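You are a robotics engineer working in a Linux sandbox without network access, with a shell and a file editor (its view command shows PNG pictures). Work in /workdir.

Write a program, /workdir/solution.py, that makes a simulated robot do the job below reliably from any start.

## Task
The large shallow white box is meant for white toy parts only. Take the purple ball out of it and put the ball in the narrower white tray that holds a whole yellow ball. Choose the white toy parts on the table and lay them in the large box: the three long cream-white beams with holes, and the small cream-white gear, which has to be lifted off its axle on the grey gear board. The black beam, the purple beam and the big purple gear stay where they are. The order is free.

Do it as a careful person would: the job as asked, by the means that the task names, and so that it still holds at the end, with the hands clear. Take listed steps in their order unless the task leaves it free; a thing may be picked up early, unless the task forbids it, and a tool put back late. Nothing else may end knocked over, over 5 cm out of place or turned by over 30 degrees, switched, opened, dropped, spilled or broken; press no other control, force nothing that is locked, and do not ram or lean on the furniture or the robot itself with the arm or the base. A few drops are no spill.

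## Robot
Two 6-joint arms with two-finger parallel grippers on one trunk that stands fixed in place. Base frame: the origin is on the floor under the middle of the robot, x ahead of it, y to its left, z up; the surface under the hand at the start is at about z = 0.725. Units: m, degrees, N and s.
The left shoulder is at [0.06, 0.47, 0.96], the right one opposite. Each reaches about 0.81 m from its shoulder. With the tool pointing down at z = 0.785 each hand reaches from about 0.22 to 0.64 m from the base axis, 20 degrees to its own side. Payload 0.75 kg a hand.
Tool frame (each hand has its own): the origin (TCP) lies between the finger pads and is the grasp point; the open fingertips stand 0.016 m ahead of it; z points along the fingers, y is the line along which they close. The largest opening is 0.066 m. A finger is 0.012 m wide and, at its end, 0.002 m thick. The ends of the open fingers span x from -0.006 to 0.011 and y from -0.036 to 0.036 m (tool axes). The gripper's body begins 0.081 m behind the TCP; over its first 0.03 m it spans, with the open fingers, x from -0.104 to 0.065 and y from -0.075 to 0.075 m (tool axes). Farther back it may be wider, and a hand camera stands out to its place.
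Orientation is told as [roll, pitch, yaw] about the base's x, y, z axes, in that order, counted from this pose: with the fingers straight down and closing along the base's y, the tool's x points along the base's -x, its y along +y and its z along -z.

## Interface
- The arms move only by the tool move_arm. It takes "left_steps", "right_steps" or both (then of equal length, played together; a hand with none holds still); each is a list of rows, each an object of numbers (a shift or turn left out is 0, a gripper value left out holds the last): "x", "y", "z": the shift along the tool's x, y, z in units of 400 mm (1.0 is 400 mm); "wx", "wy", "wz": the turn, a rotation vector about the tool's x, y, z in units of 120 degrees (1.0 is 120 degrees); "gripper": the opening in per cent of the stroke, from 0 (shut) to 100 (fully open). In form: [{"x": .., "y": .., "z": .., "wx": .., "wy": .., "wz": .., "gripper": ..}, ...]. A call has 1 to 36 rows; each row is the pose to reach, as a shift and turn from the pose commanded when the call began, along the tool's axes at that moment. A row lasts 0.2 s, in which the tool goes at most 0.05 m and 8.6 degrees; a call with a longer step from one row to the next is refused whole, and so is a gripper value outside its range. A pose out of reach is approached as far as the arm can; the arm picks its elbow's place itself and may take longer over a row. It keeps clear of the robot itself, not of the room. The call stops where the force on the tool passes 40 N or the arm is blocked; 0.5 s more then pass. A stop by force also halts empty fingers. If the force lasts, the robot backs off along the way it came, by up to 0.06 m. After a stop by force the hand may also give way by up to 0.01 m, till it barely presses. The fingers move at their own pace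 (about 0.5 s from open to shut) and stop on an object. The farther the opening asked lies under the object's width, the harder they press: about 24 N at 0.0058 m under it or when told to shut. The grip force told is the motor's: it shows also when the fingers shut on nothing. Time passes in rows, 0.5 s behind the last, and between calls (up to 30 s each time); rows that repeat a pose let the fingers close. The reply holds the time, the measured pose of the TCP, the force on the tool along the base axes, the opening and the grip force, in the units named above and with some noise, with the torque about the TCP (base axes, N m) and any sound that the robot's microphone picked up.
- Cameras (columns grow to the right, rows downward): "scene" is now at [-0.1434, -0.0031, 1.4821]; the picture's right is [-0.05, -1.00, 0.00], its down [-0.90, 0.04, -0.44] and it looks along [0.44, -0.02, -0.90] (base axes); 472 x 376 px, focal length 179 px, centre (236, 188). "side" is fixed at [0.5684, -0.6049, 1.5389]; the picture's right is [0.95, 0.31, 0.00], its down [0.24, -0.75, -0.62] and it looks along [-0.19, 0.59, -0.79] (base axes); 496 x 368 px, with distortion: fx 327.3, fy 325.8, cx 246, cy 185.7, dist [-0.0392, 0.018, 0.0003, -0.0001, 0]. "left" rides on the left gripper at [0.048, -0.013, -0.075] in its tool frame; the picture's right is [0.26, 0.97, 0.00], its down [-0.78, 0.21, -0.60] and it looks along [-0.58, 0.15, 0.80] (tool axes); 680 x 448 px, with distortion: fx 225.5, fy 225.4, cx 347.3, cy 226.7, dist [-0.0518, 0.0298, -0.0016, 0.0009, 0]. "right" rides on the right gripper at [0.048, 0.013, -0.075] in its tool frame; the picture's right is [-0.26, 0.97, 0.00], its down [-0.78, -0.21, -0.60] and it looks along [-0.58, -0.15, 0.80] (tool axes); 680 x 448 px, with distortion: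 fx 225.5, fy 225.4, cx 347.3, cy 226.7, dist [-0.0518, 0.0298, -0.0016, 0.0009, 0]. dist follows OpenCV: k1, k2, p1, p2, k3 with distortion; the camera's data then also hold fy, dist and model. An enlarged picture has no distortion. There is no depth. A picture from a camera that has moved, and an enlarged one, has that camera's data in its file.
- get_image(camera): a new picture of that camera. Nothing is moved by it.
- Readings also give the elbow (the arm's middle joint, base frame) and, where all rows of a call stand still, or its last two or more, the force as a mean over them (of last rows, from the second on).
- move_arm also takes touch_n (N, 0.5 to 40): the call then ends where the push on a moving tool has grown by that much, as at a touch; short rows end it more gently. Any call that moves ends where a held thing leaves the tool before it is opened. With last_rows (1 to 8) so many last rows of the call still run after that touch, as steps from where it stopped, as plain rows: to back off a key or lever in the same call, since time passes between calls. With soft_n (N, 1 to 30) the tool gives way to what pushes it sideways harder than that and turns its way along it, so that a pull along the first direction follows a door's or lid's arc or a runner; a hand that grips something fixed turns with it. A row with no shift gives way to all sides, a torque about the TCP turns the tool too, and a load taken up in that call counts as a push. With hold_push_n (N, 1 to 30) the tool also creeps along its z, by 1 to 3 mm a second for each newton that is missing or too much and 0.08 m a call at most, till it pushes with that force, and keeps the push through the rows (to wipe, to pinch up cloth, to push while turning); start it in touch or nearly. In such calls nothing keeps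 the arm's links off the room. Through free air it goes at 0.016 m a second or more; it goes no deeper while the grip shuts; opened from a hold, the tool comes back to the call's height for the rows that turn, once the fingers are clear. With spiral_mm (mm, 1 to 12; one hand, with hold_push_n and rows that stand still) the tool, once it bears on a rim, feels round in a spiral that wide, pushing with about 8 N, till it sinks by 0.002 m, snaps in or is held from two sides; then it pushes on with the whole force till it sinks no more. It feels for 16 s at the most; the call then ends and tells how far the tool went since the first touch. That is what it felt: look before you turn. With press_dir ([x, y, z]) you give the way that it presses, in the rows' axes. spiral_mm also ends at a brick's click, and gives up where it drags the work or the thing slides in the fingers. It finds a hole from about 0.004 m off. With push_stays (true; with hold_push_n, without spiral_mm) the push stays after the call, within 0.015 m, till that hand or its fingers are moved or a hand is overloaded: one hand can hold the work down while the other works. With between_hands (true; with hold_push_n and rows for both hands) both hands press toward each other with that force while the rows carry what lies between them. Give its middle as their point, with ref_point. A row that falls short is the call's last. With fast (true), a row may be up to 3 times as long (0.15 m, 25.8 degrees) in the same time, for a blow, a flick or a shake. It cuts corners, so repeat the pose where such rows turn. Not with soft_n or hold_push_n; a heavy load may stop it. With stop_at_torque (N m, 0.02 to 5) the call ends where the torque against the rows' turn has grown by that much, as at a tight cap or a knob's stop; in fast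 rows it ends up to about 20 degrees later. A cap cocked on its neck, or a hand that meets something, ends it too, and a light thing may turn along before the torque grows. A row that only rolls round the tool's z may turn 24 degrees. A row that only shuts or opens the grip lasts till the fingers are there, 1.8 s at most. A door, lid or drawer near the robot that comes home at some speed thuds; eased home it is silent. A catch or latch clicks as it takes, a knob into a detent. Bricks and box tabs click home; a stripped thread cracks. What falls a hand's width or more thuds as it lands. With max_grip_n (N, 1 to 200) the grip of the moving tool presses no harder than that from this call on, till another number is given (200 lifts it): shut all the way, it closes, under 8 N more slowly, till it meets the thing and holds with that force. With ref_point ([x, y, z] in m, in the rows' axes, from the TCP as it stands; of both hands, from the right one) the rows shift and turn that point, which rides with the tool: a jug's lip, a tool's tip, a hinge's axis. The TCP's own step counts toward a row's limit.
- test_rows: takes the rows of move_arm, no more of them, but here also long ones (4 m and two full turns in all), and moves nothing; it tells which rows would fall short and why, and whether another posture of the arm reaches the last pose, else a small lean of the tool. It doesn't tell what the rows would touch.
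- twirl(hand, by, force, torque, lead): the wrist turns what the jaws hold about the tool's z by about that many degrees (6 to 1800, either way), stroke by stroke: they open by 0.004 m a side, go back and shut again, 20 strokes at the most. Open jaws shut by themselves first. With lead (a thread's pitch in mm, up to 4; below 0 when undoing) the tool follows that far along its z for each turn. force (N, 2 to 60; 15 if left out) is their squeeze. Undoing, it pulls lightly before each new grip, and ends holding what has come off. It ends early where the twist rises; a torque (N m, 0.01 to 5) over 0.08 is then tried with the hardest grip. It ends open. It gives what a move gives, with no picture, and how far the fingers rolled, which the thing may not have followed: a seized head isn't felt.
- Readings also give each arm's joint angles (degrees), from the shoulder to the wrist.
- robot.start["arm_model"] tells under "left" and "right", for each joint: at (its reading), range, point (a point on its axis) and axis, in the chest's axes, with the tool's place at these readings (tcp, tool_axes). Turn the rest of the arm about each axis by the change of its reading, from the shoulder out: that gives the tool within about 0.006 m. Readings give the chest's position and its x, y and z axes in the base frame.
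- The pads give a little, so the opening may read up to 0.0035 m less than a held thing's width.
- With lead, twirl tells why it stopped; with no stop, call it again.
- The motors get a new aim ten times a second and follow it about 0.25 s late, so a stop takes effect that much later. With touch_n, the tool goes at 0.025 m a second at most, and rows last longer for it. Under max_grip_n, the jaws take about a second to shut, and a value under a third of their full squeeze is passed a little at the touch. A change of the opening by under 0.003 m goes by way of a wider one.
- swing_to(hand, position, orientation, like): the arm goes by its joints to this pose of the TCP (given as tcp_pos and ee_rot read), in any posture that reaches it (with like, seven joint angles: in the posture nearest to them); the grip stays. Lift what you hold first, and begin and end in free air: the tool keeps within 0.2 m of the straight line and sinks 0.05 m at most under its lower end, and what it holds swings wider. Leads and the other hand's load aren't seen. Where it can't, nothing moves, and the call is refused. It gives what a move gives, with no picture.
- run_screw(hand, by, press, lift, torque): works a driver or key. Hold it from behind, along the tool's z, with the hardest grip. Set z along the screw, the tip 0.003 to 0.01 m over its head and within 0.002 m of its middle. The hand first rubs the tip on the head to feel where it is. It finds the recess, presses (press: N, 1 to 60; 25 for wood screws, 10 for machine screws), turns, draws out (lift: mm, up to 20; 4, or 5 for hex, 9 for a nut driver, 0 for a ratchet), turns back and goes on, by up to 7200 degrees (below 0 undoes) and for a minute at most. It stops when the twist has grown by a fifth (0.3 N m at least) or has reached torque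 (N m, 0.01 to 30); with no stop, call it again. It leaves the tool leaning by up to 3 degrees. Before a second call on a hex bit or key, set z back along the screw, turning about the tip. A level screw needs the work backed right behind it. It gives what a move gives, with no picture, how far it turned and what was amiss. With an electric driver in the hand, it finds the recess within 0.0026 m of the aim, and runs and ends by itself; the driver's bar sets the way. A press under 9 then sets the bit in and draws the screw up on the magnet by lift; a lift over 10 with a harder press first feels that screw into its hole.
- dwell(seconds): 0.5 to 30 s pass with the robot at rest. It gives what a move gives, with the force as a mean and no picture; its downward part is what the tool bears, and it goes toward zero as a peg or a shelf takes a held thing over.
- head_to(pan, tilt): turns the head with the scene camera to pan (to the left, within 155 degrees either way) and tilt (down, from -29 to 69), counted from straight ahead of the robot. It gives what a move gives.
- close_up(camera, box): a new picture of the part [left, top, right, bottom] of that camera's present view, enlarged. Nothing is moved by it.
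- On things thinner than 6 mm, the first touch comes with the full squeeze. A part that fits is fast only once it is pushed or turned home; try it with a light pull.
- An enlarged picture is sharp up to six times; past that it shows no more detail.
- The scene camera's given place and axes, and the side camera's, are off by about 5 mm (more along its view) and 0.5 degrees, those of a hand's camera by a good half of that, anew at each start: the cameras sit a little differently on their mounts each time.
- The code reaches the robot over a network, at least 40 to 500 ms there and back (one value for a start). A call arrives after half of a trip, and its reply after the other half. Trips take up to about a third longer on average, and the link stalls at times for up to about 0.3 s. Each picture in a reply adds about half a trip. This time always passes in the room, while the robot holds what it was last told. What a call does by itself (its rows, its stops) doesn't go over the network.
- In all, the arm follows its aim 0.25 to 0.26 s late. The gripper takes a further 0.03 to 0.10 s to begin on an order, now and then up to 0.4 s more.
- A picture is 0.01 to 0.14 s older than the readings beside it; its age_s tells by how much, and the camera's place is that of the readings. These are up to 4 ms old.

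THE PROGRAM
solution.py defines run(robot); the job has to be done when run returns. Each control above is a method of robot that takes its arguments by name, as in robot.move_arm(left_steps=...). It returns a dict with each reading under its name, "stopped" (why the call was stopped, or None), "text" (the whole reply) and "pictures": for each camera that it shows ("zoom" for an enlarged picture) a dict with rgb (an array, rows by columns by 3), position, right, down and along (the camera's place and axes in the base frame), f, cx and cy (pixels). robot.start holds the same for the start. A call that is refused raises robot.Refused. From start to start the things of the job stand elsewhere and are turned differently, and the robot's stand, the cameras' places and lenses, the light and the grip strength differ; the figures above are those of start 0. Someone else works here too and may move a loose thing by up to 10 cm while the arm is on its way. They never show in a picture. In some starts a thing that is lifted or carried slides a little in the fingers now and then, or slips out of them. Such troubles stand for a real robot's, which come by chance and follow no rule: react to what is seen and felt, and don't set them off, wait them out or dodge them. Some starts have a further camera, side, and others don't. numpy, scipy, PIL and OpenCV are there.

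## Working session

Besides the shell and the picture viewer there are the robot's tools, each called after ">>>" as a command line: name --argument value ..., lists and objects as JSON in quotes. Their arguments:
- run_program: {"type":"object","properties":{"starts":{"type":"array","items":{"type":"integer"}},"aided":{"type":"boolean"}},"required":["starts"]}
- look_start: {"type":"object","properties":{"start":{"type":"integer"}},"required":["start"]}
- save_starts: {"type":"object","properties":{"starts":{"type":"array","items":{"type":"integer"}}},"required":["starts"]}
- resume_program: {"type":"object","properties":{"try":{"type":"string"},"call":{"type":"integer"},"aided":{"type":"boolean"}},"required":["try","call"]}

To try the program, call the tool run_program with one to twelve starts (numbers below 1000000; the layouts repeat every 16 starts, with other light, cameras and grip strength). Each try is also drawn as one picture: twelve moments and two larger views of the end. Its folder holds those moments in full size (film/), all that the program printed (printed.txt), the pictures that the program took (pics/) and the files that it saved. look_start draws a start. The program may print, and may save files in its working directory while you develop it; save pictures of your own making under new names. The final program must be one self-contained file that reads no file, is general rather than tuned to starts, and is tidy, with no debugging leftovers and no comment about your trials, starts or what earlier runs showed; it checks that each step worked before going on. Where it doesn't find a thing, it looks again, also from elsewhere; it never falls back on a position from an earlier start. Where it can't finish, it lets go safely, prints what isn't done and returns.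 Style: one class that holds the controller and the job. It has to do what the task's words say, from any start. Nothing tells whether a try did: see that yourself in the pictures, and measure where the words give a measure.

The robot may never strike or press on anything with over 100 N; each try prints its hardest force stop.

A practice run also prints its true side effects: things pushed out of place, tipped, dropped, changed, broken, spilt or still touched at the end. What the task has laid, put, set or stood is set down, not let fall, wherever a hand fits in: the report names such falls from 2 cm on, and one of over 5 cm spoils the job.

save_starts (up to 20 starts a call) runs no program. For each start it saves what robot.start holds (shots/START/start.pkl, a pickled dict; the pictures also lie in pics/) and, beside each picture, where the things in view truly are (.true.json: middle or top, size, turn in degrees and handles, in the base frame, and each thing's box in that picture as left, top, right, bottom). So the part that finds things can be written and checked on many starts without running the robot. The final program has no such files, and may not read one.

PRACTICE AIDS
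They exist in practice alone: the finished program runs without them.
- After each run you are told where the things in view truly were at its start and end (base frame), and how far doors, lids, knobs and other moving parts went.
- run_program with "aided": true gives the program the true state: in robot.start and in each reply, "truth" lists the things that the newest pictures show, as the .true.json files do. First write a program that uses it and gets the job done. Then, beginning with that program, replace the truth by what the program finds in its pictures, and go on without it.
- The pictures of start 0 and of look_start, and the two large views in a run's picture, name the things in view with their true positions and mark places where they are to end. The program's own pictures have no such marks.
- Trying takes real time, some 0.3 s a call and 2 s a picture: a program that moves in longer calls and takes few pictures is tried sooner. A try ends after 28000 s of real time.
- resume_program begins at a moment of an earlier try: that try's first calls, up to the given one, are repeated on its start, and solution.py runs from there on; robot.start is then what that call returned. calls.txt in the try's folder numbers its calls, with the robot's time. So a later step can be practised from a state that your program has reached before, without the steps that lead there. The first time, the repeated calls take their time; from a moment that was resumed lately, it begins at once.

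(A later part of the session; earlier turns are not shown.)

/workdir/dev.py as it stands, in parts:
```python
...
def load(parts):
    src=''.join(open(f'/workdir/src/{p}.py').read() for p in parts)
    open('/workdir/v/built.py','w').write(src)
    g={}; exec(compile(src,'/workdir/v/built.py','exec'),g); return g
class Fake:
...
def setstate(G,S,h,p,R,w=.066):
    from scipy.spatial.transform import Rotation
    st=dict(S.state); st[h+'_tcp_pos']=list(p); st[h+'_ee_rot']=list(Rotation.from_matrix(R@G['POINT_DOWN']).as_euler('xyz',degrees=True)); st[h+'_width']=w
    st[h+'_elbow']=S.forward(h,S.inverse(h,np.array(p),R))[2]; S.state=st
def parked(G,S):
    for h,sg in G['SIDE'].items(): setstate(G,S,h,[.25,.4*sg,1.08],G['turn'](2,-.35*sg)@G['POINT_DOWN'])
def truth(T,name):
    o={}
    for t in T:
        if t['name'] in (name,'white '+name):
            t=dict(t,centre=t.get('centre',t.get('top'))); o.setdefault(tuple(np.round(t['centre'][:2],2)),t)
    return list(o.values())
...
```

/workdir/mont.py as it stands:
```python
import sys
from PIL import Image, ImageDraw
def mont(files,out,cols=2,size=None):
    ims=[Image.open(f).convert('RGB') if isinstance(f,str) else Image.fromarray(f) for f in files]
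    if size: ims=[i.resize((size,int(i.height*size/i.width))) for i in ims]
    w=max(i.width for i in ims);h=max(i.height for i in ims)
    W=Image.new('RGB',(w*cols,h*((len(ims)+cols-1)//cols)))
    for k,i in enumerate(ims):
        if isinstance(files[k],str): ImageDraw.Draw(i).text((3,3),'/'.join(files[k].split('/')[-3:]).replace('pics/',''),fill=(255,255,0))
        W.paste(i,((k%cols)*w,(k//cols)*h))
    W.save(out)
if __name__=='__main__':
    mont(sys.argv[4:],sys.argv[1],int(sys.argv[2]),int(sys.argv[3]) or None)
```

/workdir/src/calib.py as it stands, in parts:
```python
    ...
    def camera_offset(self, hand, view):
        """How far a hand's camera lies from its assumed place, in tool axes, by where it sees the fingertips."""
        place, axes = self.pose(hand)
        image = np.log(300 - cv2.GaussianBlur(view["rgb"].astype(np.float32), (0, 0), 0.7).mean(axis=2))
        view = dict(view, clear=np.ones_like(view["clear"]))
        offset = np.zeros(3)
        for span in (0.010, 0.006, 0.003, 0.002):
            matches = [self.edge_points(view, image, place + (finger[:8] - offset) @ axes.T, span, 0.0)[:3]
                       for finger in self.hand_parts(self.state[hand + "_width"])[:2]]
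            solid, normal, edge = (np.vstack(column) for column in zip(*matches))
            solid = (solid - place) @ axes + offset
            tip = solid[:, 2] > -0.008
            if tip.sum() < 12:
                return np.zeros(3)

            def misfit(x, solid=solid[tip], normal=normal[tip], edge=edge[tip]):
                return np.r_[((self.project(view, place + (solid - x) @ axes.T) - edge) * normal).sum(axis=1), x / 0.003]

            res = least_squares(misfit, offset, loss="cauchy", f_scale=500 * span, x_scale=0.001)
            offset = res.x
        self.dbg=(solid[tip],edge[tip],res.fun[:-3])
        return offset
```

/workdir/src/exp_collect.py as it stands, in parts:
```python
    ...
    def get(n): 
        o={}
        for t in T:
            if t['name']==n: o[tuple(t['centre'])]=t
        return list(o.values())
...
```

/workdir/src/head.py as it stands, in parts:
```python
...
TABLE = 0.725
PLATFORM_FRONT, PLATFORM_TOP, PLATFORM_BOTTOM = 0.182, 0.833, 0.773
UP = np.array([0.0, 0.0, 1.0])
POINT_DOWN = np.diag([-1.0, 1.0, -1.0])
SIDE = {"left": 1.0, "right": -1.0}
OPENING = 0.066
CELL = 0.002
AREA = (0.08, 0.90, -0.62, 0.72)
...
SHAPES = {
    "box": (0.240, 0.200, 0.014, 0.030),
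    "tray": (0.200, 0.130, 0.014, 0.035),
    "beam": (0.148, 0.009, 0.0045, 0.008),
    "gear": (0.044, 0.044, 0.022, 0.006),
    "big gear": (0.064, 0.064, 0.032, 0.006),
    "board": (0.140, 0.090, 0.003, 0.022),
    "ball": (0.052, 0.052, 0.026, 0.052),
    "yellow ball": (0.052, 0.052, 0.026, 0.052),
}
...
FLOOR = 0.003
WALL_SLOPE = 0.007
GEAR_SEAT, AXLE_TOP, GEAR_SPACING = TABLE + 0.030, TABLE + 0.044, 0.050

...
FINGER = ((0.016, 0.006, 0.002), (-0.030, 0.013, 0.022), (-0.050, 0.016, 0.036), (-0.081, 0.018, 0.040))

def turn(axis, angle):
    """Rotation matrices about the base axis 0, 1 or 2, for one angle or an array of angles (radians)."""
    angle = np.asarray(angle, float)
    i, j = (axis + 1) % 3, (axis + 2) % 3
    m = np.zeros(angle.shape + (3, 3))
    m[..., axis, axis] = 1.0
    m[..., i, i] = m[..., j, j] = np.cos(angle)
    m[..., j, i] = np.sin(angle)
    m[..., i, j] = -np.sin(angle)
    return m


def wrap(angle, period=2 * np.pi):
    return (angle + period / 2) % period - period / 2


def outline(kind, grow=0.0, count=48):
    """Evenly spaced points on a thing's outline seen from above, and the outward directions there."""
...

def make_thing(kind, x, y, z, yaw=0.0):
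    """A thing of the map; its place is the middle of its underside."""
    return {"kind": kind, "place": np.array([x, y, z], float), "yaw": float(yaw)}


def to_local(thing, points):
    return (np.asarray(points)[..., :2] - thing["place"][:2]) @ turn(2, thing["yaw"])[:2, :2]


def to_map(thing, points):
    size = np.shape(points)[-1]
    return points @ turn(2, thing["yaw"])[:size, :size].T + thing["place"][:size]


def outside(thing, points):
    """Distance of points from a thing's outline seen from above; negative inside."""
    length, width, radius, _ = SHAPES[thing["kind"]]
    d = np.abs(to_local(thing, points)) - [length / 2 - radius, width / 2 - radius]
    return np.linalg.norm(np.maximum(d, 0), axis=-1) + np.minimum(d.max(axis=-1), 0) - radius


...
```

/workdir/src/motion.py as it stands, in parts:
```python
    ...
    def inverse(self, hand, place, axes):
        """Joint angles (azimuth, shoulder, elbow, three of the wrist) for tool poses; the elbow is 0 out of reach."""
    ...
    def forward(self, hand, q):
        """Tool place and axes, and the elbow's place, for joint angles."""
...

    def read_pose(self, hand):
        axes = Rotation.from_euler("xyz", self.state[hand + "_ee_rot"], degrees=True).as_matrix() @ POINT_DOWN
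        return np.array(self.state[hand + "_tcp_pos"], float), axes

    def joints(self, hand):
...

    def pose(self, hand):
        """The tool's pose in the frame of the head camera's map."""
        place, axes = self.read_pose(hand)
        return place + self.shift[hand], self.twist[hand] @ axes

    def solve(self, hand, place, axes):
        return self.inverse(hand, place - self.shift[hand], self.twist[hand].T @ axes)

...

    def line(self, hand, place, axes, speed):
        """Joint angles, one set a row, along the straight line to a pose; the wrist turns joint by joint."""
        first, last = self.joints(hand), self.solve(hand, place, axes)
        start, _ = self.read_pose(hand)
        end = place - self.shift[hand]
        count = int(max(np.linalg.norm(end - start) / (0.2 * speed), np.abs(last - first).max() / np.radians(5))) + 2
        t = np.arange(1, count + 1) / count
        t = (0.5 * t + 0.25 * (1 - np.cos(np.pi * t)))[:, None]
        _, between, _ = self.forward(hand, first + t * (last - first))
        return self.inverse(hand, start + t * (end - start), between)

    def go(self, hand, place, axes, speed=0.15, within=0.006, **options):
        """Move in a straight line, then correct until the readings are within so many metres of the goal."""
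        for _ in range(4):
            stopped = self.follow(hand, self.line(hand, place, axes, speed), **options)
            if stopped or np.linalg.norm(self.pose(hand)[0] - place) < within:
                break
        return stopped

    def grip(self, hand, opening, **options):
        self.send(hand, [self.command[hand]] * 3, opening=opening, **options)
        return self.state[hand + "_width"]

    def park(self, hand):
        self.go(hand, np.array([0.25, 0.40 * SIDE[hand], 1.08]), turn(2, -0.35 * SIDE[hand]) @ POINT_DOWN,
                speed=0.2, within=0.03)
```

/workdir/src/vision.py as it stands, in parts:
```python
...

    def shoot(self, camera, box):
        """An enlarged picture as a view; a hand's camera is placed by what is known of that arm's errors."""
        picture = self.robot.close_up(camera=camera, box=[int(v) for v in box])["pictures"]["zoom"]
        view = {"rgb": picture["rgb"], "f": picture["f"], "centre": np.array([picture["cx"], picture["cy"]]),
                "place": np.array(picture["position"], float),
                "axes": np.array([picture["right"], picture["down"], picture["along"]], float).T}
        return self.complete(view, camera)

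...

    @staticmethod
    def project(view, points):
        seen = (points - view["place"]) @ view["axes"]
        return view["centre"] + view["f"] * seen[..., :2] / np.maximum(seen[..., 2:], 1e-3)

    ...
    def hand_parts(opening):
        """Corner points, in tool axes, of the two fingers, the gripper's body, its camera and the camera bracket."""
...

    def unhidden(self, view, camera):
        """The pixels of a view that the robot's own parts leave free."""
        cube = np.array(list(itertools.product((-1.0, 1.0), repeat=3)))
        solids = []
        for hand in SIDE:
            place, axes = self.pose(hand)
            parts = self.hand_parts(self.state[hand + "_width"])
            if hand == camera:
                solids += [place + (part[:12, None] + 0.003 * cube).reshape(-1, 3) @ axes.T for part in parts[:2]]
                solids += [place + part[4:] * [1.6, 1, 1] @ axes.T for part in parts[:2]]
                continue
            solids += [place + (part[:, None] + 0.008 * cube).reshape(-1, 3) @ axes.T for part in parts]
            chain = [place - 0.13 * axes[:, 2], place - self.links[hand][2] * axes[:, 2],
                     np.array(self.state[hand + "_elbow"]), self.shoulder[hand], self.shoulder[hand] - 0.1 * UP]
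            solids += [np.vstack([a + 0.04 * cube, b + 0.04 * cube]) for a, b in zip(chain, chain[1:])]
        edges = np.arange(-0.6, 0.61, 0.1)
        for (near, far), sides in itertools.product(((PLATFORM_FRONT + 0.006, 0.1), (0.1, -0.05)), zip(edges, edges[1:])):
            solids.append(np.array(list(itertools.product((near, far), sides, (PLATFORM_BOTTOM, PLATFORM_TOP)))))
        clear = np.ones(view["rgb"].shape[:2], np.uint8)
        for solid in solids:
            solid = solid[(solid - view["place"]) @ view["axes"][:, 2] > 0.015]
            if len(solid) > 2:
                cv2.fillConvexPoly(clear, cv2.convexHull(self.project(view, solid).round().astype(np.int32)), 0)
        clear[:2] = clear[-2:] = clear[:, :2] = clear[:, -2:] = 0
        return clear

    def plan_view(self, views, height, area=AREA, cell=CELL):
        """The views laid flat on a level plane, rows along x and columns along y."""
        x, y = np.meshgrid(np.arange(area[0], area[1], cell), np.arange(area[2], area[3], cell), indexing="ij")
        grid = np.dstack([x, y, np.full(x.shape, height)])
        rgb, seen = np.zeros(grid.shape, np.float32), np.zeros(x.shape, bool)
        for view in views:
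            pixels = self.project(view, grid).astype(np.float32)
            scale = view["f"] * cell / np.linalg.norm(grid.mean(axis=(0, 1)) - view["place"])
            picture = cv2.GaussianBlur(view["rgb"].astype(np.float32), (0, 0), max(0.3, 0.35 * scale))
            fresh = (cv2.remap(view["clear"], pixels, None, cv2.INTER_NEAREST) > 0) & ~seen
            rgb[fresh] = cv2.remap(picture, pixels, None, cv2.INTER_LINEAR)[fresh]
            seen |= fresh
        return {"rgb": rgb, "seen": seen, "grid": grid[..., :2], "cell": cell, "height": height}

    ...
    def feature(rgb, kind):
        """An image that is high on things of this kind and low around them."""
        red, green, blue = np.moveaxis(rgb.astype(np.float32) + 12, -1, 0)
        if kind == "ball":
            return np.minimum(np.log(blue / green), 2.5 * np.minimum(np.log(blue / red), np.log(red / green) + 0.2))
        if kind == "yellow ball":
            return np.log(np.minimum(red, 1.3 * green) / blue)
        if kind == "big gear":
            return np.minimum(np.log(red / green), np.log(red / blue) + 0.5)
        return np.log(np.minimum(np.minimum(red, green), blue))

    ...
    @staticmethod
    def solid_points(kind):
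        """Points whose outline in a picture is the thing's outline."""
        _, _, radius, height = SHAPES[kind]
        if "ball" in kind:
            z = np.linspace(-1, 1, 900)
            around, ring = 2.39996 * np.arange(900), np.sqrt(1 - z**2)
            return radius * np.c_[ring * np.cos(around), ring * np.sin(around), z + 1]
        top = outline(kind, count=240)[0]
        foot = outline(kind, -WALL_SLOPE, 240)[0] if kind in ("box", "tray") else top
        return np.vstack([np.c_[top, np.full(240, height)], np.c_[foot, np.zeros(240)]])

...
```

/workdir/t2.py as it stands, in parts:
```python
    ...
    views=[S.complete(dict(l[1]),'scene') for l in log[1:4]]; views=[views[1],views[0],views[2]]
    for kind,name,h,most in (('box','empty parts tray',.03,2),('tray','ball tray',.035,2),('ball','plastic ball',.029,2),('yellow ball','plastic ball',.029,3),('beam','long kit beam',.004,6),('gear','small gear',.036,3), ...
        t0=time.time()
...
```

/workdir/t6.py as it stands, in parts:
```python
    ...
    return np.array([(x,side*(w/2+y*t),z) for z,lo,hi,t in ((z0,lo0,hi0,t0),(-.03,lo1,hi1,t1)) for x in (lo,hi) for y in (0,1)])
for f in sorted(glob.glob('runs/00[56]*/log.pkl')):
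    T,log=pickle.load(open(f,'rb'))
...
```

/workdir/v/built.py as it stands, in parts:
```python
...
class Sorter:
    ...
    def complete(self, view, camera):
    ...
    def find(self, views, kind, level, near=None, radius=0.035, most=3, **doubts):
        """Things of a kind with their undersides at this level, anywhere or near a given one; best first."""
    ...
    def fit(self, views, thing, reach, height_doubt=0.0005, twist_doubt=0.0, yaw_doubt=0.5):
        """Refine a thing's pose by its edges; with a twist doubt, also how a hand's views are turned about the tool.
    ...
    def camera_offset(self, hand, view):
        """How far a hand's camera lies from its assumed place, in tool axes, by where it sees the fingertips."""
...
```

```bash
cd /workdir && sed -i 's/^FINGER = .*/FINGER = ((0.016, 0.0052, 0.001), (-0.030, 0.014, 0.020), (-0.050, 0.017, 0.036), (-0.081, 0.018, 0.040))/' src/head.py && cat > t4.py <<'E'
from dev import *
from scipy.spatial.transform import Rotation
G=load(['head','motion','vision','calib']); S=G['Sorter'](Fake()); mk=G['make_thing']; TABLE=.725
for f in sorted(glob.glob('runs/00[56]*/log.pkl')):
  T,log=pickle.load(open(f,'rb'))
  for h in ('left','right'):
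    L=[l for l in log[4:] if l[1]==h]
    def comp(l):
        parked(G,S); setstate(G,S,h,*l[3]); return S.complete(dict(l[2]),h)
    S.twist[h]=np.eye(3); S.shift[h]=np.zeros(3); S.mount[h]=np.zeros(3)
    B=[l for l in L if l[0]=='ball'][0]
    S.mount[h]=S.camera_offset(h,comp(B))
    t=truth(T,'empty parts tray')[0]; th=mk('box',*t['centre'][:2],TABLE,np.radians(t['yaw']))
    bx=[l for l in L if l[0]=='box']
    out=f'{f[9:16]} {h[0]}'
    for sel in ([bx[0]],[bx[0],bx[-1]],bx+[B]):
        S.twist[h]=np.eye(3); S.shift[h]=np.zeros(3)
        V=[comp(l) for l in sel]
        c=S.find(V[:1],'box',TABLE,th,.07,1)[0]; c['yaw']=th['yaw']
        r=S.fit(V[:1],c,.025,.008,.08,.005)
        if len(V)>1:
            S.twist[h]=r['spin']; V=[comp(l) for l in sel]
            r=S.fit(V,dict(r,yaw=th['yaw']),.02,.008,.08,.005)
        S.twist[h]=r['spin']@S.twist[h]; S.shift[h]=th['place']-r['place']
        out+=f" | {Rotation.from_matrix(S.twist[h]).as_rotvec(degrees=True)} m{r['matched']:.2f}"
        for l in [B]+[l for l in L if l[0]=='gear'][-1:]:
            tag=l[0]; t2=truth(T,{'ball':'empty parts tray','gear':'small gear'}[tag])[0]
            z={'ball':.729,'gear':.755}[tag]; t3=mk(tag,*t2['centre'][:2],z)
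            c=S.find([comp(l)],tag,z,t3,most=1,height_doubt=.006)[0]
            out+=f" {((c['place']-t3['place'])*1e3).round().astype(int)}"
    print(' '.join(out.split()))
E
python3 t4.py
```

```text
start16 l | [-1.1 2.1 0.7] m1.00 [-4 -4 -5] | [-1.4 3. 0.7] m1.00 [-1 -3 -3] | [-1.3 3.4 0.4] m0.90 [ 1 -3 -4]
start16 r | [ 1.1 -0.1 -1.5] m1.00 [ 1 0 -1] [-3 1 1] | [-0.6 -0.7 -1.7] m0.99 [-2 8 -1] [-5 10 1] | [-0.5 -0.3 -2.2] m0.85 [ 0 7 -1] [-2 9 1]
start20 l | [ 1.1 -5. -1.8] m1.00 [11 12 -2] [14 10 -1] | [ 3. -8.4 -2.5] m0.87 [-4 5 -1] [-2 2 0] | [ 3.2 -8.5 -2.4] m0.81 [-3 4 -2] [-1 1 -1]
start20 r | [ 3.4 3.2 -3.3] m1.00 [ 1 2 -2] | [ 3.3 3.3 -3.4] m1.00 [ 1 2 -2] | [ 3. 3.4 -3.5] m0.96 [ 1 3 -1]
start17 l | [ 1.1 -1.2 0.8] m1.00 [3 2 0] | [ 1.3 -0.9 0.5] m1.00 [4 1 0] | [ 1.5 -1.1 0.4] m0.92 [4 0 0]
start17 r | [-0.1 -0.8 1.2] m1.00 [ 1 0 -2] [ 0 -1 2] | [-0. 0.7 1.5] m1.00 [ 7 0 -1] [ 7 -1 2] | [0.1 0.4 2. ] m0.95 [ 6 0 -1] [ 6 -1 2]
start19 l | [-1.5 0.7 1.6] m1.00 [-4 -6 0] | [-1.9 1. 1.1] m0.99 [-2 -5 0] | [-1.8 1. 0.8] m0.74 [-1 -5 -1]
start19 r | [ 1.7 -0.1 1. ] m1.00 [ 1 3 -2] [-2 4 -1] | [3. 0.9 0.7] m1.00 [ 5 -3 -2] [ 3 -2 -1] | [2.9 0.6 0.7] m0.99 [ 4 -3 -1] [ 2 -2 0]
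start21 l | [ 1.7 -1.3 1.4] m1.00 [ 1 -2 1] | [ 2. -1.3 1.6] m1.00 [ 0 -4 1] | [ 1.8 -1.4 1.7] m0.98 [ 0 -3 0]
start21 r | [-3.7 -2.1 1.1] m1.00 [ 1 2 -2] [ 3 -2 2] | [-3.2 -2.5 1.5] m1.00 [ 0 -1 -2] [ 1 -5 3] | [-3.2 -2.3 1.9] m0.97 [ 0 -1 -1] [ 2 -5 3]
start24 l | [-0.6 0.6 -4.6] m1.00 [-2 -6 -1] [-4 -8 0] | [-1.5 1.5 -4.5] m1.00 [ 2 -3 0] [ 1 -4 1] | [-1.9 1.9 -4.8] m0.78 [ 3 -2 1] [ 2 -3 2]Traceback (most recent call last):
  File "/workdir/t4.py", line 16, in <module>
    for sel in ([bx[0]],[bx[0],bx[-1]],bx+[B]):
                 ~~^^^
IndexError: list index out of range
```

```bash
cd /workdir && python3 - <<'E'
s=open('src/calib.py').read()
s=s.replace("""            res = least_squares(misfit, offset, loss="cauchy", f_scale=500 * span, x_scale=0.001)
            offset = res.x
        self.dbg=(solid[tip],edge[tip],res.fun[:-3])
""","""            offset = least_squares(misfit, offset, loss="cauchy", f_scale=500 * span, x_scale=0.001).x
""")
s+='''
    def calibrate(self, hand):
        """Look at the box from two heights to learn how the hand's true pose differs from its readings."""
        target = self.box["place"] + 0.015 * UP
        axes = self.attitudes(hand, target, np.arange(-45, 46, 15), np.arange(-15, 51, 5))
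        stands = [target - axes @ (far * turn(1, -np.radians(ahead)) @ UP + CAMERA) for far, ahead in ((0.36, 10), (0.2, 20))]
        k = np.argmin(sum(self.cost(hand, stand, axes, OPENING) for stand in stands) + self.lean(hand, target, axes))
        self.grip(hand, OPENING)
        shots = []
        for stand in stands:
            self.travel(hand, stand[k], axes[k])
            shots.append((self.picture(hand, WIDE), self.state))
        self.mount[hand] += self.camera_offset(hand, self.as_view(shots[1][0], hand))

        def views():
            return [self.as_view(picture, hand, state) for picture, state in shots]

        found = self.find(views()[:1], "box", TABLE, self.box, radius=0.075, most=1)
        self.require(found, "the box is not where the map has it")
        box = found[0]
        for count in (1, 2):
            box = self.fit(views()[:count], dict(box, yaw=self.box["yaw"]), 0.025, 0.008, 0.08, 0.005)
            self.twist[hand] = box["spin"] @ self.twist[hand]
        before = self.box
        self.refresh(self.box)
        if box["matched"] < 0.6 or np.linalg.norm(self.box["place"] - before["place"]) > 0.008:
            self.twist[hand] = np.eye(3)
            raise RuntimeError("the box was not seen well enough to measure the arm by it")
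        self.shift[hand] += before["place"] - box["place"]
        self.calibrated.add(hand)
'''
open('src/calib.py','w').write(s)

s=open('src/vision.py').read()
a=s.index('    def shoot('); b=s.index('    @staticmethod\n    def project')
s=s[:a]+'''    def picture(self, camera, box):
        """An enlarged picture of a box given by its edges' slopes against the camera's axis."""
        lens = self.robot.start["pictures"][camera]
        edges = np.tile([lens["cx"], lens["cy"]], 2) + lens["f"] * np.array(box)
        edges = np.clip(edges, 0, np.tile(lens["rgb"].shape[1::-1], 2)).round().astype(int)
        return self.robot.close_up(camera=camera, box=edges.tolist())["pictures"]["zoom"]

    def as_view(self, picture, camera, state=None):
        """A picture with its camera placed in the map by what is known of the robot's errors."""
        state = state or self.state
        place = np.array(picture["position"], float)
        axes = np.array([picture["right"], picture["down"], picture["along"]], float).T
        if camera in SIDE:
            read_place, read_axes = self.read_pose(camera, state)
            pivot = read_place + self.shift[camera]
            place = pivot + self.twist[camera] @ (place - read_place + read_axes @ self.mount[camera])
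            axes = self.twist[camera] @ axes
        else:
            pivot = place = place + self.head_shift
        view = {"rgb": picture["rgb"], "f": picture["f"], "centre": np.array([picture["cx"], picture["cy"]]),
                "place": place, "axes": axes, "pivot": pivot}
        return dict(view, clear=self.unhidden(view, camera, state))

    def shoot(self, camera, box):
        return self.as_view(self.picture(camera, box), camera)

'''+s[b:]
s=s.replace('def unhidden(self, view, camera):','def unhidden(self, view, camera, state):')
s=s.replace('''            place, axes = self.pose(hand)
            parts = self.hand_parts(self.state[hand + "_width"])''','''            place, axes = self.pose(hand, state)
            parts = self.hand_parts(state[hand + "_width"])''')
s=s.replace('np.array(self.state[hand + "_elbow"])','np.array(state[hand + "_elbow"])')
s=s.replace('''    def plan_view(''','''    def without(self, views, things):
        """The views with these things blanked out."""
        views = [dict(view, clear=view["clear"].copy()) for view in views]
        for view, thing in itertools.product(views, things):
            solid = to_map(thing, self.solid_points(thing["kind"], 0.004))
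            self.blank(view, view["clear"], solid)
        return views

    def blank(self, view, clear, solid):
        solid = solid[(solid - view["place"]) @ view["axes"][:, 2] > 0.015]
        if len(solid) > 2:
            cv2.fillConvexPoly(clear, cv2.convexHull(self.project(view, solid).round().astype(np.int32)), 0)

    def plan_view(''')
s=s.replace('''            solid = solid[(solid - view["place"]) @ view["axes"][:, 2] > 0.015]
            if len(solid) > 2:
                cv2.fillConvexPoly(clear, cv2.convexHull(self.project(view, solid).round().astype(np.int32)), 0)
        clear[:2]''','''            self.blank(view, clear, solid)
        clear[:2]''')
s=s.replace('def solid_points(kind):','def solid_points(kind, grow=0.0):')
s=s.replace('return radius * np.c_[ring * np.cos(around), ring * np.sin(around), z + 1]','return (radius + grow) * np.c_[ring * np.cos(around), ring * np.sin(around), z] + radius * UP')
s=s.replace('top = outline(kind, count=240)[0]','top = outline(kind, grow, 240)[0]').replace('outline(kind, -WALL_SLOPE, 240)','outline(kind, grow - WALL_SLOPE, 240)')
open('src/vision.py','w').write(s)

s=open('src/motion.py').read()
s=s.replace('''    def read_pose(self, hand):
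        axes = Rotation.from_euler("xyz", self.state[hand + "_ee_rot"], degrees=True).as_matrix() @ POINT_DOWN
        return np.array(self.state[hand + "_tcp_pos"], float), axes
''','''    def read_pose(self, hand, state=None):
        state = state or self.state
        axes = Rotation.from_euler("xyz", state[hand + "_ee_rot"], degrees=True).as_matrix() @ POINT_DOWN
        return np.array(state[hand + "_tcp_pos"], float), axes
''')
s=s.replace('def pose(self, hand):','def pose(self, hand, state=None):').replace('''        place, axes = self.read_pose(hand)
        return place + self.shift''','''        place, axes = self.read_pose(hand, state)
        return place + self.shift''')
a=s.index('    def line('); b=s.index('    def go(')
s=s[:a]+'''    def line(self, hand, start, end, speed):
        """Joint angles, one set a row, along the straight line between two poses; the wrist turns joint by joint."""
        first, last = self.solve(hand, *start), self.solve(hand, *end)
        way = end[0] - start[0]
        count = int(max(np.linalg.norm(way) / (0.2 * speed), np.abs(last - first).max() / np.radians(5))) + 2
        t = np.arange(1, count + 1) / count
        t = (0.5 * t + 0.25 * (1 - np.cos(np.pi * t)))[:, None]
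        _, between, _ = self.forward(hand, first + t * (last - first))
        return self.inverse(hand, start[0] - self.shift[hand] + t * way, between)

'''+s[b:]
s=s.replace('self.line(hand, place, axes, speed)','self.line(hand, self.pose(hand), (place, axes), speed)')
s=s[:s.index('\n    def park(')]
open('src/motion.py','w').write(s)

s=open('src/head.py').read()
s=s.replace('''

def turn(''','''CAMERA = np.array([0.048, 0.0, -0.075])

# Parts of a camera's view, as slopes against its axis: left, top, right, bottom.
WIDE = (-1.23, -1.0, 1.17, 0.58)
NEAR = (-0.87, -1.0, 0.86, 0.14)
HEAD_TILES = [(middle - 0.44, -0.37, middle + 0.44, 0.33) for middle in (0.0, -0.52, 0.52)]

# For each part: the opening to approach with, how far ahead of the TCP its middle is held, and the height to aim from.
GRIPS = {"ball": (0.066, 0.002, 0.040), "beam": (0.026, 0.012, 0.020), "gear": (0.060, 0.008, 0.022)}


def turn(''',1)
s=s.replace('''        for hand in SIDE:
            model''','''        self.head_shift = np.zeros(3)
        self.calibrated = set()
        self.box = self.tray = self.ball = self.yellow = self.gear = None
        self.beams, self.board, self.laid, self.clutter = [], [], [], []
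        for hand in SIDE:
            model''')
open('src/head.py','w').write(s)
E
cat > src/survey.py <<'E'

    # ---------------------------------------------------------------- the map

    @staticmethod
    def sure(things, score=0.68, matched=0.75):
        return [thing for thing in things if thing["score"] > score and thing["matched"] > matched]

    def head_views(self):
        return [self.shoot("scene", tile) for tile in HEAD_TILES]

    def things(self):
        known = [self.box, self.tray, self.ball, self.yellow, self.gear] + self.beams + self.board + self.laid
        return [thing for thing in known if thing is not None]

    def level_head(self):
        """Correct the head camera's place along its view by the apparent size of the box."""
        views = self.head_views()
        for box in self.sure(self.find(views, "box", TABLE, most=2, height_doubt=0.012))[:1]:
            along = views[0]["axes"][:, 2]
            self.head_shift += along * (TABLE - self.fit(views, box, 0.005, 0.012)["place"][2]) / along[2]

    def survey(self, extra=()):
        """Make the map anew from the head camera's views and any others."""
        views = self.head_views() + list(extra)

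        def first(things):
            return next(iter(things), None)

        self.box = first(self.sure(self.find(views, "box", TABLE, most=2)))
        boxes = [self.box] if self.box else []
        beside = self.without(views, boxes)
        trays = self.sure(self.find(beside, "tray", TABLE, most=2))
        self.tray, self.yellow = first(trays), None
        for tray in reversed(trays):
            for ball in self.sure(self.find(views, "yellow ball", TABLE + FLOOR, tray, 0.1, most=2), 0.6):
                if outside(tray, ball["place"]) < -0.015:
                    self.tray, self.yellow = tray, ball
        self.ball = first(self.sure(self.find(views, "ball", TABLE + FLOOR, most=2), 0.62))
        beside = self.without(beside, [thing for thing in (self.tray, self.ball, self.yellow) if thing])
        self.find_gears(beside)
        beside = self.without(beside, self.board + ([self.gear] if self.gear else []))
        self.beams = self.sure(self.find(beside, "beam", TABLE, most=5), 0.68, 0.85)
        self.map_clutter(self.without(beside[:len(HEAD_TILES)], self.beams))

    def find_gears(self, views):
        """Find the white gear, on its axle or off it, and lay out the board round the big gear."""
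        big = self.sure(self.find(views, "big gear", GEAR_SEAT, most=1), 0.7, 0.6)
        small = self.sure(self.find(views, "gear", GEAR_SEAT, most=2), 0.8, 0.6)
        self.gear, yaw = None, self.board[0]["yaw"] if self.board else None
        if small and big:
            apart = small[0]["place"] - big[0]["place"]
            if abs(np.linalg.norm(apart) - GEAR_SPACING) < 0.006:
                self.gear, yaw = dict(small[0], seated=True), np.arctan2(apart[1], apart[0])
        if small and not self.gear:
            self.gear = next(iter(self.sure(self.find(views, "gear", TABLE, small[0], 0.05, 1), 0.8, 0.6)), None)
        if big and yaw is not None:
            x, y = big[0]["place"][:2]
            step = GEAR_SPACING * np.array([np.cos(yaw), np.sin(yaw)])
            self.board = [make_thing("board", *([x, y] + step / 2), TABLE, yaw), big[0]]
            if not (self.gear and self.gear.get("seated")):
                self.board.append(make_thing("axle", *([x, y] + step), TABLE))

    def map_clutter(self, views):
        """Distance maps of whatever else differs from the table: low things, bulky things and large bright ones."""
        plan = self.plan_view(views, TABLE + 0.004)
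        seen = plan["seen"]
        colour = np.log(plan["rgb"] + 12)
        light = colour.mean(axis=2)
        near = seen & (np.linalg.norm(plan["grid"] - [0.45, 0.1], axis=-1) < 0.3)
        table = (seen & (np.abs(light - np.median(light[near])) < 0.3)).astype(np.float32)[..., None]
        layers = cv2.blur(np.dstack([colour * table, table]), (71, 71))
        change = colour - (layers[..., :3] + 0.01 * np.median(colour[near], axis=0)) / (layers[..., 3:] + 0.01)
        bright = seen & (change.mean(axis=2) > 0.3)
        coloured = seen & (np.ptp(change, axis=2) > 0.3)
        dark = seen & (change.mean(axis=2) < -0.35)

        def opened(mask, size):
            return cv2.morphologyEx(mask.astype(np.uint8), cv2.MORPH_OPEN, np.ones((size, size), np.uint8))

        bulky = opened(bright | coloured, 12)
        _, labels, stats, _ = cv2.connectedComponentsWithStats(bulky)
        large = (stats[labels, cv2.CC_STAT_AREA] * CELL**2 > 0.025) & (bulky > 0)
        masks = (opened((bright | coloured | dark) & ~large, 2), bulky & ~large, large)
        self.clutter = [CELL * cv2.distanceTransform((mask == 0).astype(np.uint8), cv2.DIST_L2, 3) for mask in masks]

    def refresh(self, container):
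        """See whether the box or the tray has been moved, and carry what lies in it along in the map."""
        views = self.head_views()
        kind = container["kind"]
        now = self.fit(views, container, 0.005)
        if now["matched"] < 0.7 and now["visible"] > 0.15:
            found = self.sure(self.find(views, kind, TABLE, container, 0.14, most=2), 0.6)
            self.require(found, f"the {kind} is no longer to be seen")
            now = dict(found[0], yaw=container["yaw"] + wrap(found[0]["yaw"] - container["yaw"], np.pi))
        elif np.linalg.norm(now["place"] - container["place"]) < 0.004 or now["visible"] < 0.3:
            return container

        def along(thing):
            place = np.r_[to_map(now, to_local(container, thing["place"])), thing["place"][2]]
            return dict(thing, place=place, yaw=thing["yaw"] + now["yaw"] - container["yaw"])

        if kind == "box":
            self.box, self.laid = now, [along(thing) for thing in self.laid]
        else:
            found = self.sure(self.find(views, "yellow ball", TABLE + FLOOR, now, 0.1, most=1), 0.6)
            self.tray, self.yellow = now, found[0] if found else self.yellow and along(self.yellow)
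        return now
E
cat > src/plan.py <<'E'

    # ---------------------------------------------------------------- planning

    def attitudes(self, hand, target, headings, pitches, rolls=(0,)):
        """Tool axes for headings counted from the arm's direction to a target, pitches outward and rolls (degrees)."""
        heading, pitch, roll = np.radians(list(itertools.product(headings, pitches, rolls))).T
        return turn(2, self.bearing(hand, target) + heading) @ turn(1, -pitch) @ turn(0, roll) @ POINT_DOWN

    def bearing(self, hand, target):
        way = target - self.shoulder[hand]
        return np.arctan2(way[1], way[0])

    def lean(self, hand, target, axes):
        """A small cost for leaning the tool and for turning it out of the arm's plane."""
        heading = wrap(np.arctan2(-axes[..., 1, 0], -axes[..., 0, 0]) - self.bearing(hand, target))
        return 1.5 * axes[..., 2, 0] ** 2 + 25 * axes[..., 2, 1] ** 2 + 0.1 * heading**2

    def strain(self, hand, place, axes):
        """A cost for postures near full stretch, near the wrist's singularity or near a joint's limit."""
        _, lift, elbow, swing, bend, roll = np.moveaxis(np.degrees(self.solve(hand, place, axes)), -1, 0)
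        excess = [(50 - elbow) / 13, (30 - elbow) / 3, (elbow - 145) / 8, (lift - 68) / 5, (30 - bend) / 12,
                  (bend - 115) / 6, (np.abs(swing) - 80) / 20, (np.abs(roll) - 100) / 25]
        return (np.maximum(excess, 0) ** 2).sum(axis=0)

    def clearance(self, hand, points, skip=None):
        """How far points lie beside or above everything that stands on the table, and the robot's platform."""
        z = points[..., 2]
        read = points - self.shift[hand]
        gap = np.maximum(np.maximum(read[..., 0] - PLATFORM_FRONT, read[..., 2] - PLATFORM_TOP), PLATFORM_BOTTOM - z)
        for thing in self.things():
            if thing is skip:
                continue
            height = SHAPES[thing["kind"]][3]
            above, beside = z - thing["place"][2] - height, outside(thing, points)
            if thing["kind"] in ("box", "tray"):
                beside = np.maximum(beside, -beside - 0.002 - WALL_SLOPE * np.clip(-above / height, 0, 1))
            gap = np.minimum(gap, np.maximum(beside, above))
        for distance, height in zip(self.clutter, (0.010, 0.045)):
            gap = np.minimum(gap, np.maximum(self.look_up(distance, points), z - TABLE - height))
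        return gap

    @staticmethod
    def look_up(layer, points):
        cells = np.clip(((points[..., :2] - [AREA[0], AREA[2]]) / CELL).round().astype(int), 0, np.array(layer.shape) - 1)
        return layer[cells[..., 0], cells[..., 1]]

    def cost(self, hand, place, axes, opening, skip=None, load=None):
        """A cost for tool poses, by the arm's strain and the room left round the fingers, the hand and its load."""
        def placed(points):
            return place[:, None] + points @ np.swapaxes(axes, 1, 2)

        def lack(gap, wanted):
            gap = gap.min(axis=1)
            return 6 * np.maximum(1 - gap / wanted, 0) ** 2 + 6 * (gap < 0.001)

        depths, halves, thicks = np.array(FINGER[::-1]).T
        fingers = [(x * np.interp(z, depths, halves), side * (opening / 2 + np.interp(z, depths, thicks)), z)
                   for z in (0.016, 0.006, -0.004, -0.015, -0.030, -0.050) for x in (-1, 1) for side in (-1, 1)]
        body = placed(BODY)
        total = self.strain(hand, place, axes) + lack(self.clearance(hand, placed(np.array(fingers)), skip), 0.012)
        total += lack(np.minimum(self.clearance(hand, body, skip), body[..., 2] - TABLE), 0.028)
        if load is not None:
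            total += lack(self.clearance(hand, placed(load), skip), 0.018)
        if self.clutter:
            total += 1.5 * np.maximum(1 - self.look_up(self.clutter[2], body).min(axis=1) / 0.05, 0)
        return total

    def grasps(self, hand, thing):
        """Tool poses that hold a thing, with their costs."""
        kind = thing["kind"]
        opening, ahead, _ = GRIPS[kind]
        middle = thing["place"] + SHAPES[kind][3] / 2 * UP
        if kind == "beam":
            heading = np.degrees(thing["yaw"] - self.bearing(hand, middle))
            axes = self.attitudes(hand, middle, (heading, heading + 180), np.arange(-25, 41, 5), (-14, -7, 0, 7, 14))
            offsets = np.tile([-0.03, -0.015, 0.0, 0.015, 0.03], len(axes))
            axes = np.repeat(axes, 5, axis=0)
            place = middle - ahead * axes[..., 2] + offsets[:, None] * turn(2, thing["yaw"])[:, 0]
            lowest = 0.016 * axes[:, 2, 2] - 0.005 * np.abs(axes[:, 2, 0]) - 0.006 * np.abs(axes[:, 2, 1])
            place[:, 2] = thing["place"][2] - lowest
        else:
            axes = self.attitudes(hand, middle, np.arange(-100, 101, 5), np.arange(-20, 48, 3))
            place, offsets = middle - ahead * axes[..., 2], 0.0
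        cost = self.cost(hand, place, axes, opening, thing) + self.lean(hand, middle, axes) + 600 * offsets**2
        return place, axes, cost

    @staticmethod
    def load_points(thing, place, axes):
        """The lower outline of a thing, in the axes of the tool that holds it."""
        rim = outline(thing["kind"], count=20)[0]
        return (to_map(thing, np.c_[rim, np.zeros(len(rim))]) - place) @ axes

    def best_spot(self, hand, thing, place, axes, container, toward=None):
        """Where in a container to set down a thing held by this tool pose: cost, tool place, tool axes and the thing."""
        kind = thing["kind"]
        middle = thing["place"] + SHAPES[kind][3] / 2 * UP
        floor = np.array(SHAPES[container["kind"]][:2]) / 2 - WALL_SLOPE - 0.002
        if kind == "beam":
            sets = [(container["yaw"] + quarter * np.pi / 2, (0.086, 0.018)[::(-1) ** quarter]) for quarter in range(4)]
            sets = [(turn(2, yaw - thing["yaw"]), yaw, room) for yaw, room in sets]
        else:
            pitches = np.arange(-10, 46, 9) if kind == "ball" else [np.degrees(np.arcsin(-axes[2, 0]))]
            sets = [(goal @ axes.T, 0.0, (0.036, 0.036))
                    for goal in self.attitudes(hand, container["place"], np.arange(-75, 76, 25), pitches)]
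        spots, turns, yaws = [], [], []
        for change, yaw, room in sets:
            ranges = [np.linspace(-free, free, 1 + 2 * int(free / (0.007 if kind == "beam" else 0.016)))
                      if free > 0.016 else [0.0] for free in floor - room]
            for spot in itertools.product(*ranges):
                spots.append(spot), turns.append(change), yaws.append(yaw)
        spots, turns = np.array(spots), np.array(turns)
        rests = to_map(container, np.c_[spots, np.full(len(spots), FLOOR)])
        goals, goal_axes = rests + SHAPES[kind][3] / 2 * UP + turns @ (place - middle), turns @ axes
        opening = min(OPENING, SHAPES[kind][1] + 0.012)
        cost = self.cost(hand, goals, goal_axes, opening, thing) + self.lean(hand, container["place"], goal_axes)
        rims = rests[:, None] + np.c_[outline(kind, count=24)[0], np.zeros(24)] @ np.swapaxes(turn(2, yaws), 1, 2)
        gap = self.clearance(hand, rims, thing).min(axis=1)
        cost += 6 * np.maximum(1 - gap / 0.025, 0) ** 2 + 6 * (gap < 0.001)
        if toward is not None:
            cost += 40 * np.linalg.norm(rests - toward, axis=1) - 40 * np.linalg.norm(rests - toward, axis=1).min()
        elif kind == "beam":
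            cost += 5 * (0.12 - np.abs((rests - container["place"])[:, None] @ turn(2, yaws)[..., 1:2]).ravel())
        k = cost.argmin()
        return cost[k], goals[k], goal_axes[k], make_thing(kind, *rests[k], yaws[k])

    def best_grasp(self, thing, container, hands=tuple(SIDE), toward=None):
        """The cheapest way to bring a thing into a container: cost, hand, tool place and tool axes."""
        best = (np.inf, None, None, None)
        for hand in hands:
            place, axes, cost = self.grasps(hand, thing)
            pitch = np.round(axes[:, 2, 0], 2) if thing["kind"] != "ball" else np.zeros(len(cost))
            tried = {}
            for k in np.argsort(cost):
                if cost[k] >= min(best[0], HOPELESS):
                    break
                tried[pitch[k]] = tried.get(pitch[k], 0) + 1
                if tried[pitch[k]] <= (4 if thing["kind"] == "beam" else 1):
                    total = cost[k] + self.best_spot(hand, thing, place[k], axes[k], container, toward)[0]
                    best = min(best, (total, hand, place[k], axes[k]), key=lambda plan: plan[0])
        return best

    def route(self, hand, place, axes, thing=None, load=None):
        """Poses that lead to a goal: up, across at the lowest height that leaves room, and down."""
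        start = self.pose(hand)
        opening = self.state[hand + "_width"]
        best = (np.inf, None)
        for level, bulge in itertools.product(np.r_[0.76:0.85:0.01, 0.88, 0.95], (0.0, 0.06, -0.08, 0.12)):
            ends = [(np.r_[p[:2], max(p[2], level)], a) for p, a in (start, (place, axes))]
            if bulge:
                halfway = self.line(hand, *ends, 1.0)
                middle_axes = self.twist[hand] @ self.forward(hand, halfway[(len(halfway) - 1) // 2])[1]
                ends.insert(1, ((ends[0][0] + ends[1][0]) / 2 + [bulge, 0, 0], middle_axes))
            price = 12 * (level - 0.76) + 6 * abs(bulge)
            if price < best[0]:
                rows = np.vstack([self.solve(hand, *ends[0])] + [self.line(hand, a, b, 0.05) for a, b in zip(ends, ends[1:])])
                places, turned, _ = self.forward(hand, rows)
                places, turned = places + self.shift[hand], self.twist[hand] @ turned
                price += self.cost(hand, places, turned, opening, thing, load).max()
                if load is not None:
                    price += 200 * max(0.0, TABLE + 0.02 - (places[:, None, 2] + turned[:, 2] @ load.T).min())
                best = min(best, (price, ends), key=lambda way: way[0])
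        return best[1]
E
python3 - <<'E'
s=open('/workdir/src/head.py').read()
s=s.replace('''CAMERA = np.array([0.048, 0.0, -0.075])
''','''CAMERA = np.array([0.048, 0.0, -0.075])
# Points on the side of the hand that faces the table, in tool axes: camera, body, drive and wrist.
BODY = np.array([(x, y, z) for xs, ys, z in (((0.060,), (-0.025, 0.0, 0.025), -0.068),
                                             ((0.065,), (-0.030, 0.0, 0.030), -0.085),
                                             ((0.072,), (-0.030, 0.030), -0.115),
                                             ((-0.025, 0.025), (-0.075, -0.04, 0.0, 0.04, 0.075), -0.081),
                                             ((-0.025, 0.025), (-0.075, 0.075), -0.120),
                                             ((-0.108, -0.065), (-0.028, 0.028), -0.085),
                                             ((-0.045, 0.045), (-0.045, 0.045), -0.180)) for x in xs for y in ys])
HOPELESS = 25.0
''')
s=s.replace('''    "ball": (0.052, 0.052, 0.026, 0.052),
    "yellow''','''    "axle": (0.010, 0.010, 0.005, 0.044),
    "ball": (0.052, 0.052, 0.026, 0.052),
    "yellow''')
s=s.replace('GEAR_SEAT, AXLE_TOP, GEAR_SPACING = TABLE + 0.030, TABLE + 0.044, 0.050','GEAR_SEAT, GEAR_SPACING = TABLE + 0.030, 0.050')
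s=s.replace('"board": (0.140, 0.090, 0.003, 0.022)','"board": (0.140, 0.090, 0.003, 0.020)')
open('/workdir/src/head.py','w').write(s)
E
cat > t7.py <<'E'
from dev import *
G=load(['head','motion','vision','calib','survey','plan']); mk=G['make_thing']; TABLE=.725
def pic(v): return dict(rgb=v['rgb'],f=v['f'],cx=v['centre'][0],cy=v['centre'][1],position=v['place'],right=v['axes'][:,0],down=v['axes'][:,1],along=v['axes'][:,2])
ims=[]
for f in sorted(glob.glob('runs/00[56]*/log.pkl')):
    T,log=pickle.load(open(f,'rb')); S=G['Sorter'](Fake()); parked(G,S)
    S.head_views=lambda: [S.as_view(pic(log[k][1]),'scene') for k in (2,1,3)]
    t0=time.time(); S.level_head(); S.survey()
    print(f[5:16],f'{time.time()-t0:.1f}s',S.head_shift*1e3,*[f"{t['kind']}:{t.get('score',0):.2f}/{t.get('matched',0):.2f}" for t in S.things()])
    im=S.plan_view(S.head_views(),TABLE+.004)['rgb'].astype(np.uint8)
    for c,d in zip(((0,255,0),(0,128,255),(255,0,0)),S.clutter): im[(d>0)&(d<.0035)]=c
    for t in S.things():
        u=(G['to_map'](t,G['outline'](t['kind'])[0])-[G['AREA'][0],G['AREA'][2]])/.002
        cv2.polylines(im,[u[:,::-1].round().astype(np.int32)],True,(255,0,255),1)
    ims.append(np.ascontiguousarray(im[::-1,::-1][:340]))
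mont(ims,'v/a.png',2)
E
python3 t7.py
```

```text
005_start16 4.3s [ 1.3  0.  -1.8] box:0.85/1.00 tray:1.00/1.00 ball:0.99/0.80 gear:0.98/0.99 beam:1.00/1.00 beam:0.99/1.00 beam:0.99/0.90 board:0.00/0.00 big gear:0.96/0.91
005_start20 4.4s [-0.4  0.   0.6] box:0.79/1.00 tray:0.88/0.99 ball:0.99/1.00 yellow ball:0.83/0.98 gear:0.95/0.95 beam:0.99/1.00 beam:0.99/1.00 beam:0.99/1.00 board:0.00/0.00 big gear:0.95/0.82
006_start17 3.9s [-23.2  -0.   33.1] box:0.99/0.87 tray:0.93/0.88 ball:0.98/1.00 yellow ball:0.98/1.00 gear:0.96/1.00 beam:0.99/1.00 beam:0.99/1.00 beam:0.98/0.93 beam:0.76/1.00 board:0.00/0.00 big gear:0.93/0.85
006_start19 4.1s [-27.1  -0.   38.8] box:0.99/0.87 tray:0.94/0.88 ball:0.99/1.00 yellow ball:0.98/1.00 gear:0.96/0.97 beam:0.99/0.97 beam:0.90/0.98 beam:0.83/1.00 beam:0.76/0.98 beam:0.75/0.97 board:0.00/0.00 big gear:0.91/0.76
006_start21 3.4s [ 0.3  0.  -0.5] box:1.00/0.99 tray:0.99/1.00 ball:0.99/0.99 gear:0.98/1.00 beam:0.97/1.00 beam:0.97/0.92 beam:0.74/1.00 board:0.00/0.00 big gear:0.95/0.85
006_start24 4.0s [ 0. -0. -0.] box:0.79/1.00 tray:0.85/1.00 ball:0.99/1.00 yellow ball:0.76/1.00 gear:0.97/0.99 beam:0.99/1.00 beam:0.99/1.00 beam:0.95/0.96 board:0.00/0.00 big gear:0.96/0.82
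006_start27 4.1s [-11.6  -0.   16.6] box:0.81/1.00 tray:0.99/1.00 ball:0.99/1.00 yellow ball:1.00/0.82 gear:0.97/0.99 beam:1.00/1.00 beam:0.99/1.00 board:0.00/0.00 big gear:0.95/0.87
006_start29 3.5s [0. 0. 0.] tray:0.98/0.97 ball:0.99/1.00 yellow ball:1.00/1.00 gear:0.98/0.97 beam:0.99/1.00 beam:0.99/1.00 beam:0.99/0.95 board:0.00/0.00 big gear:0.95/0.82
```

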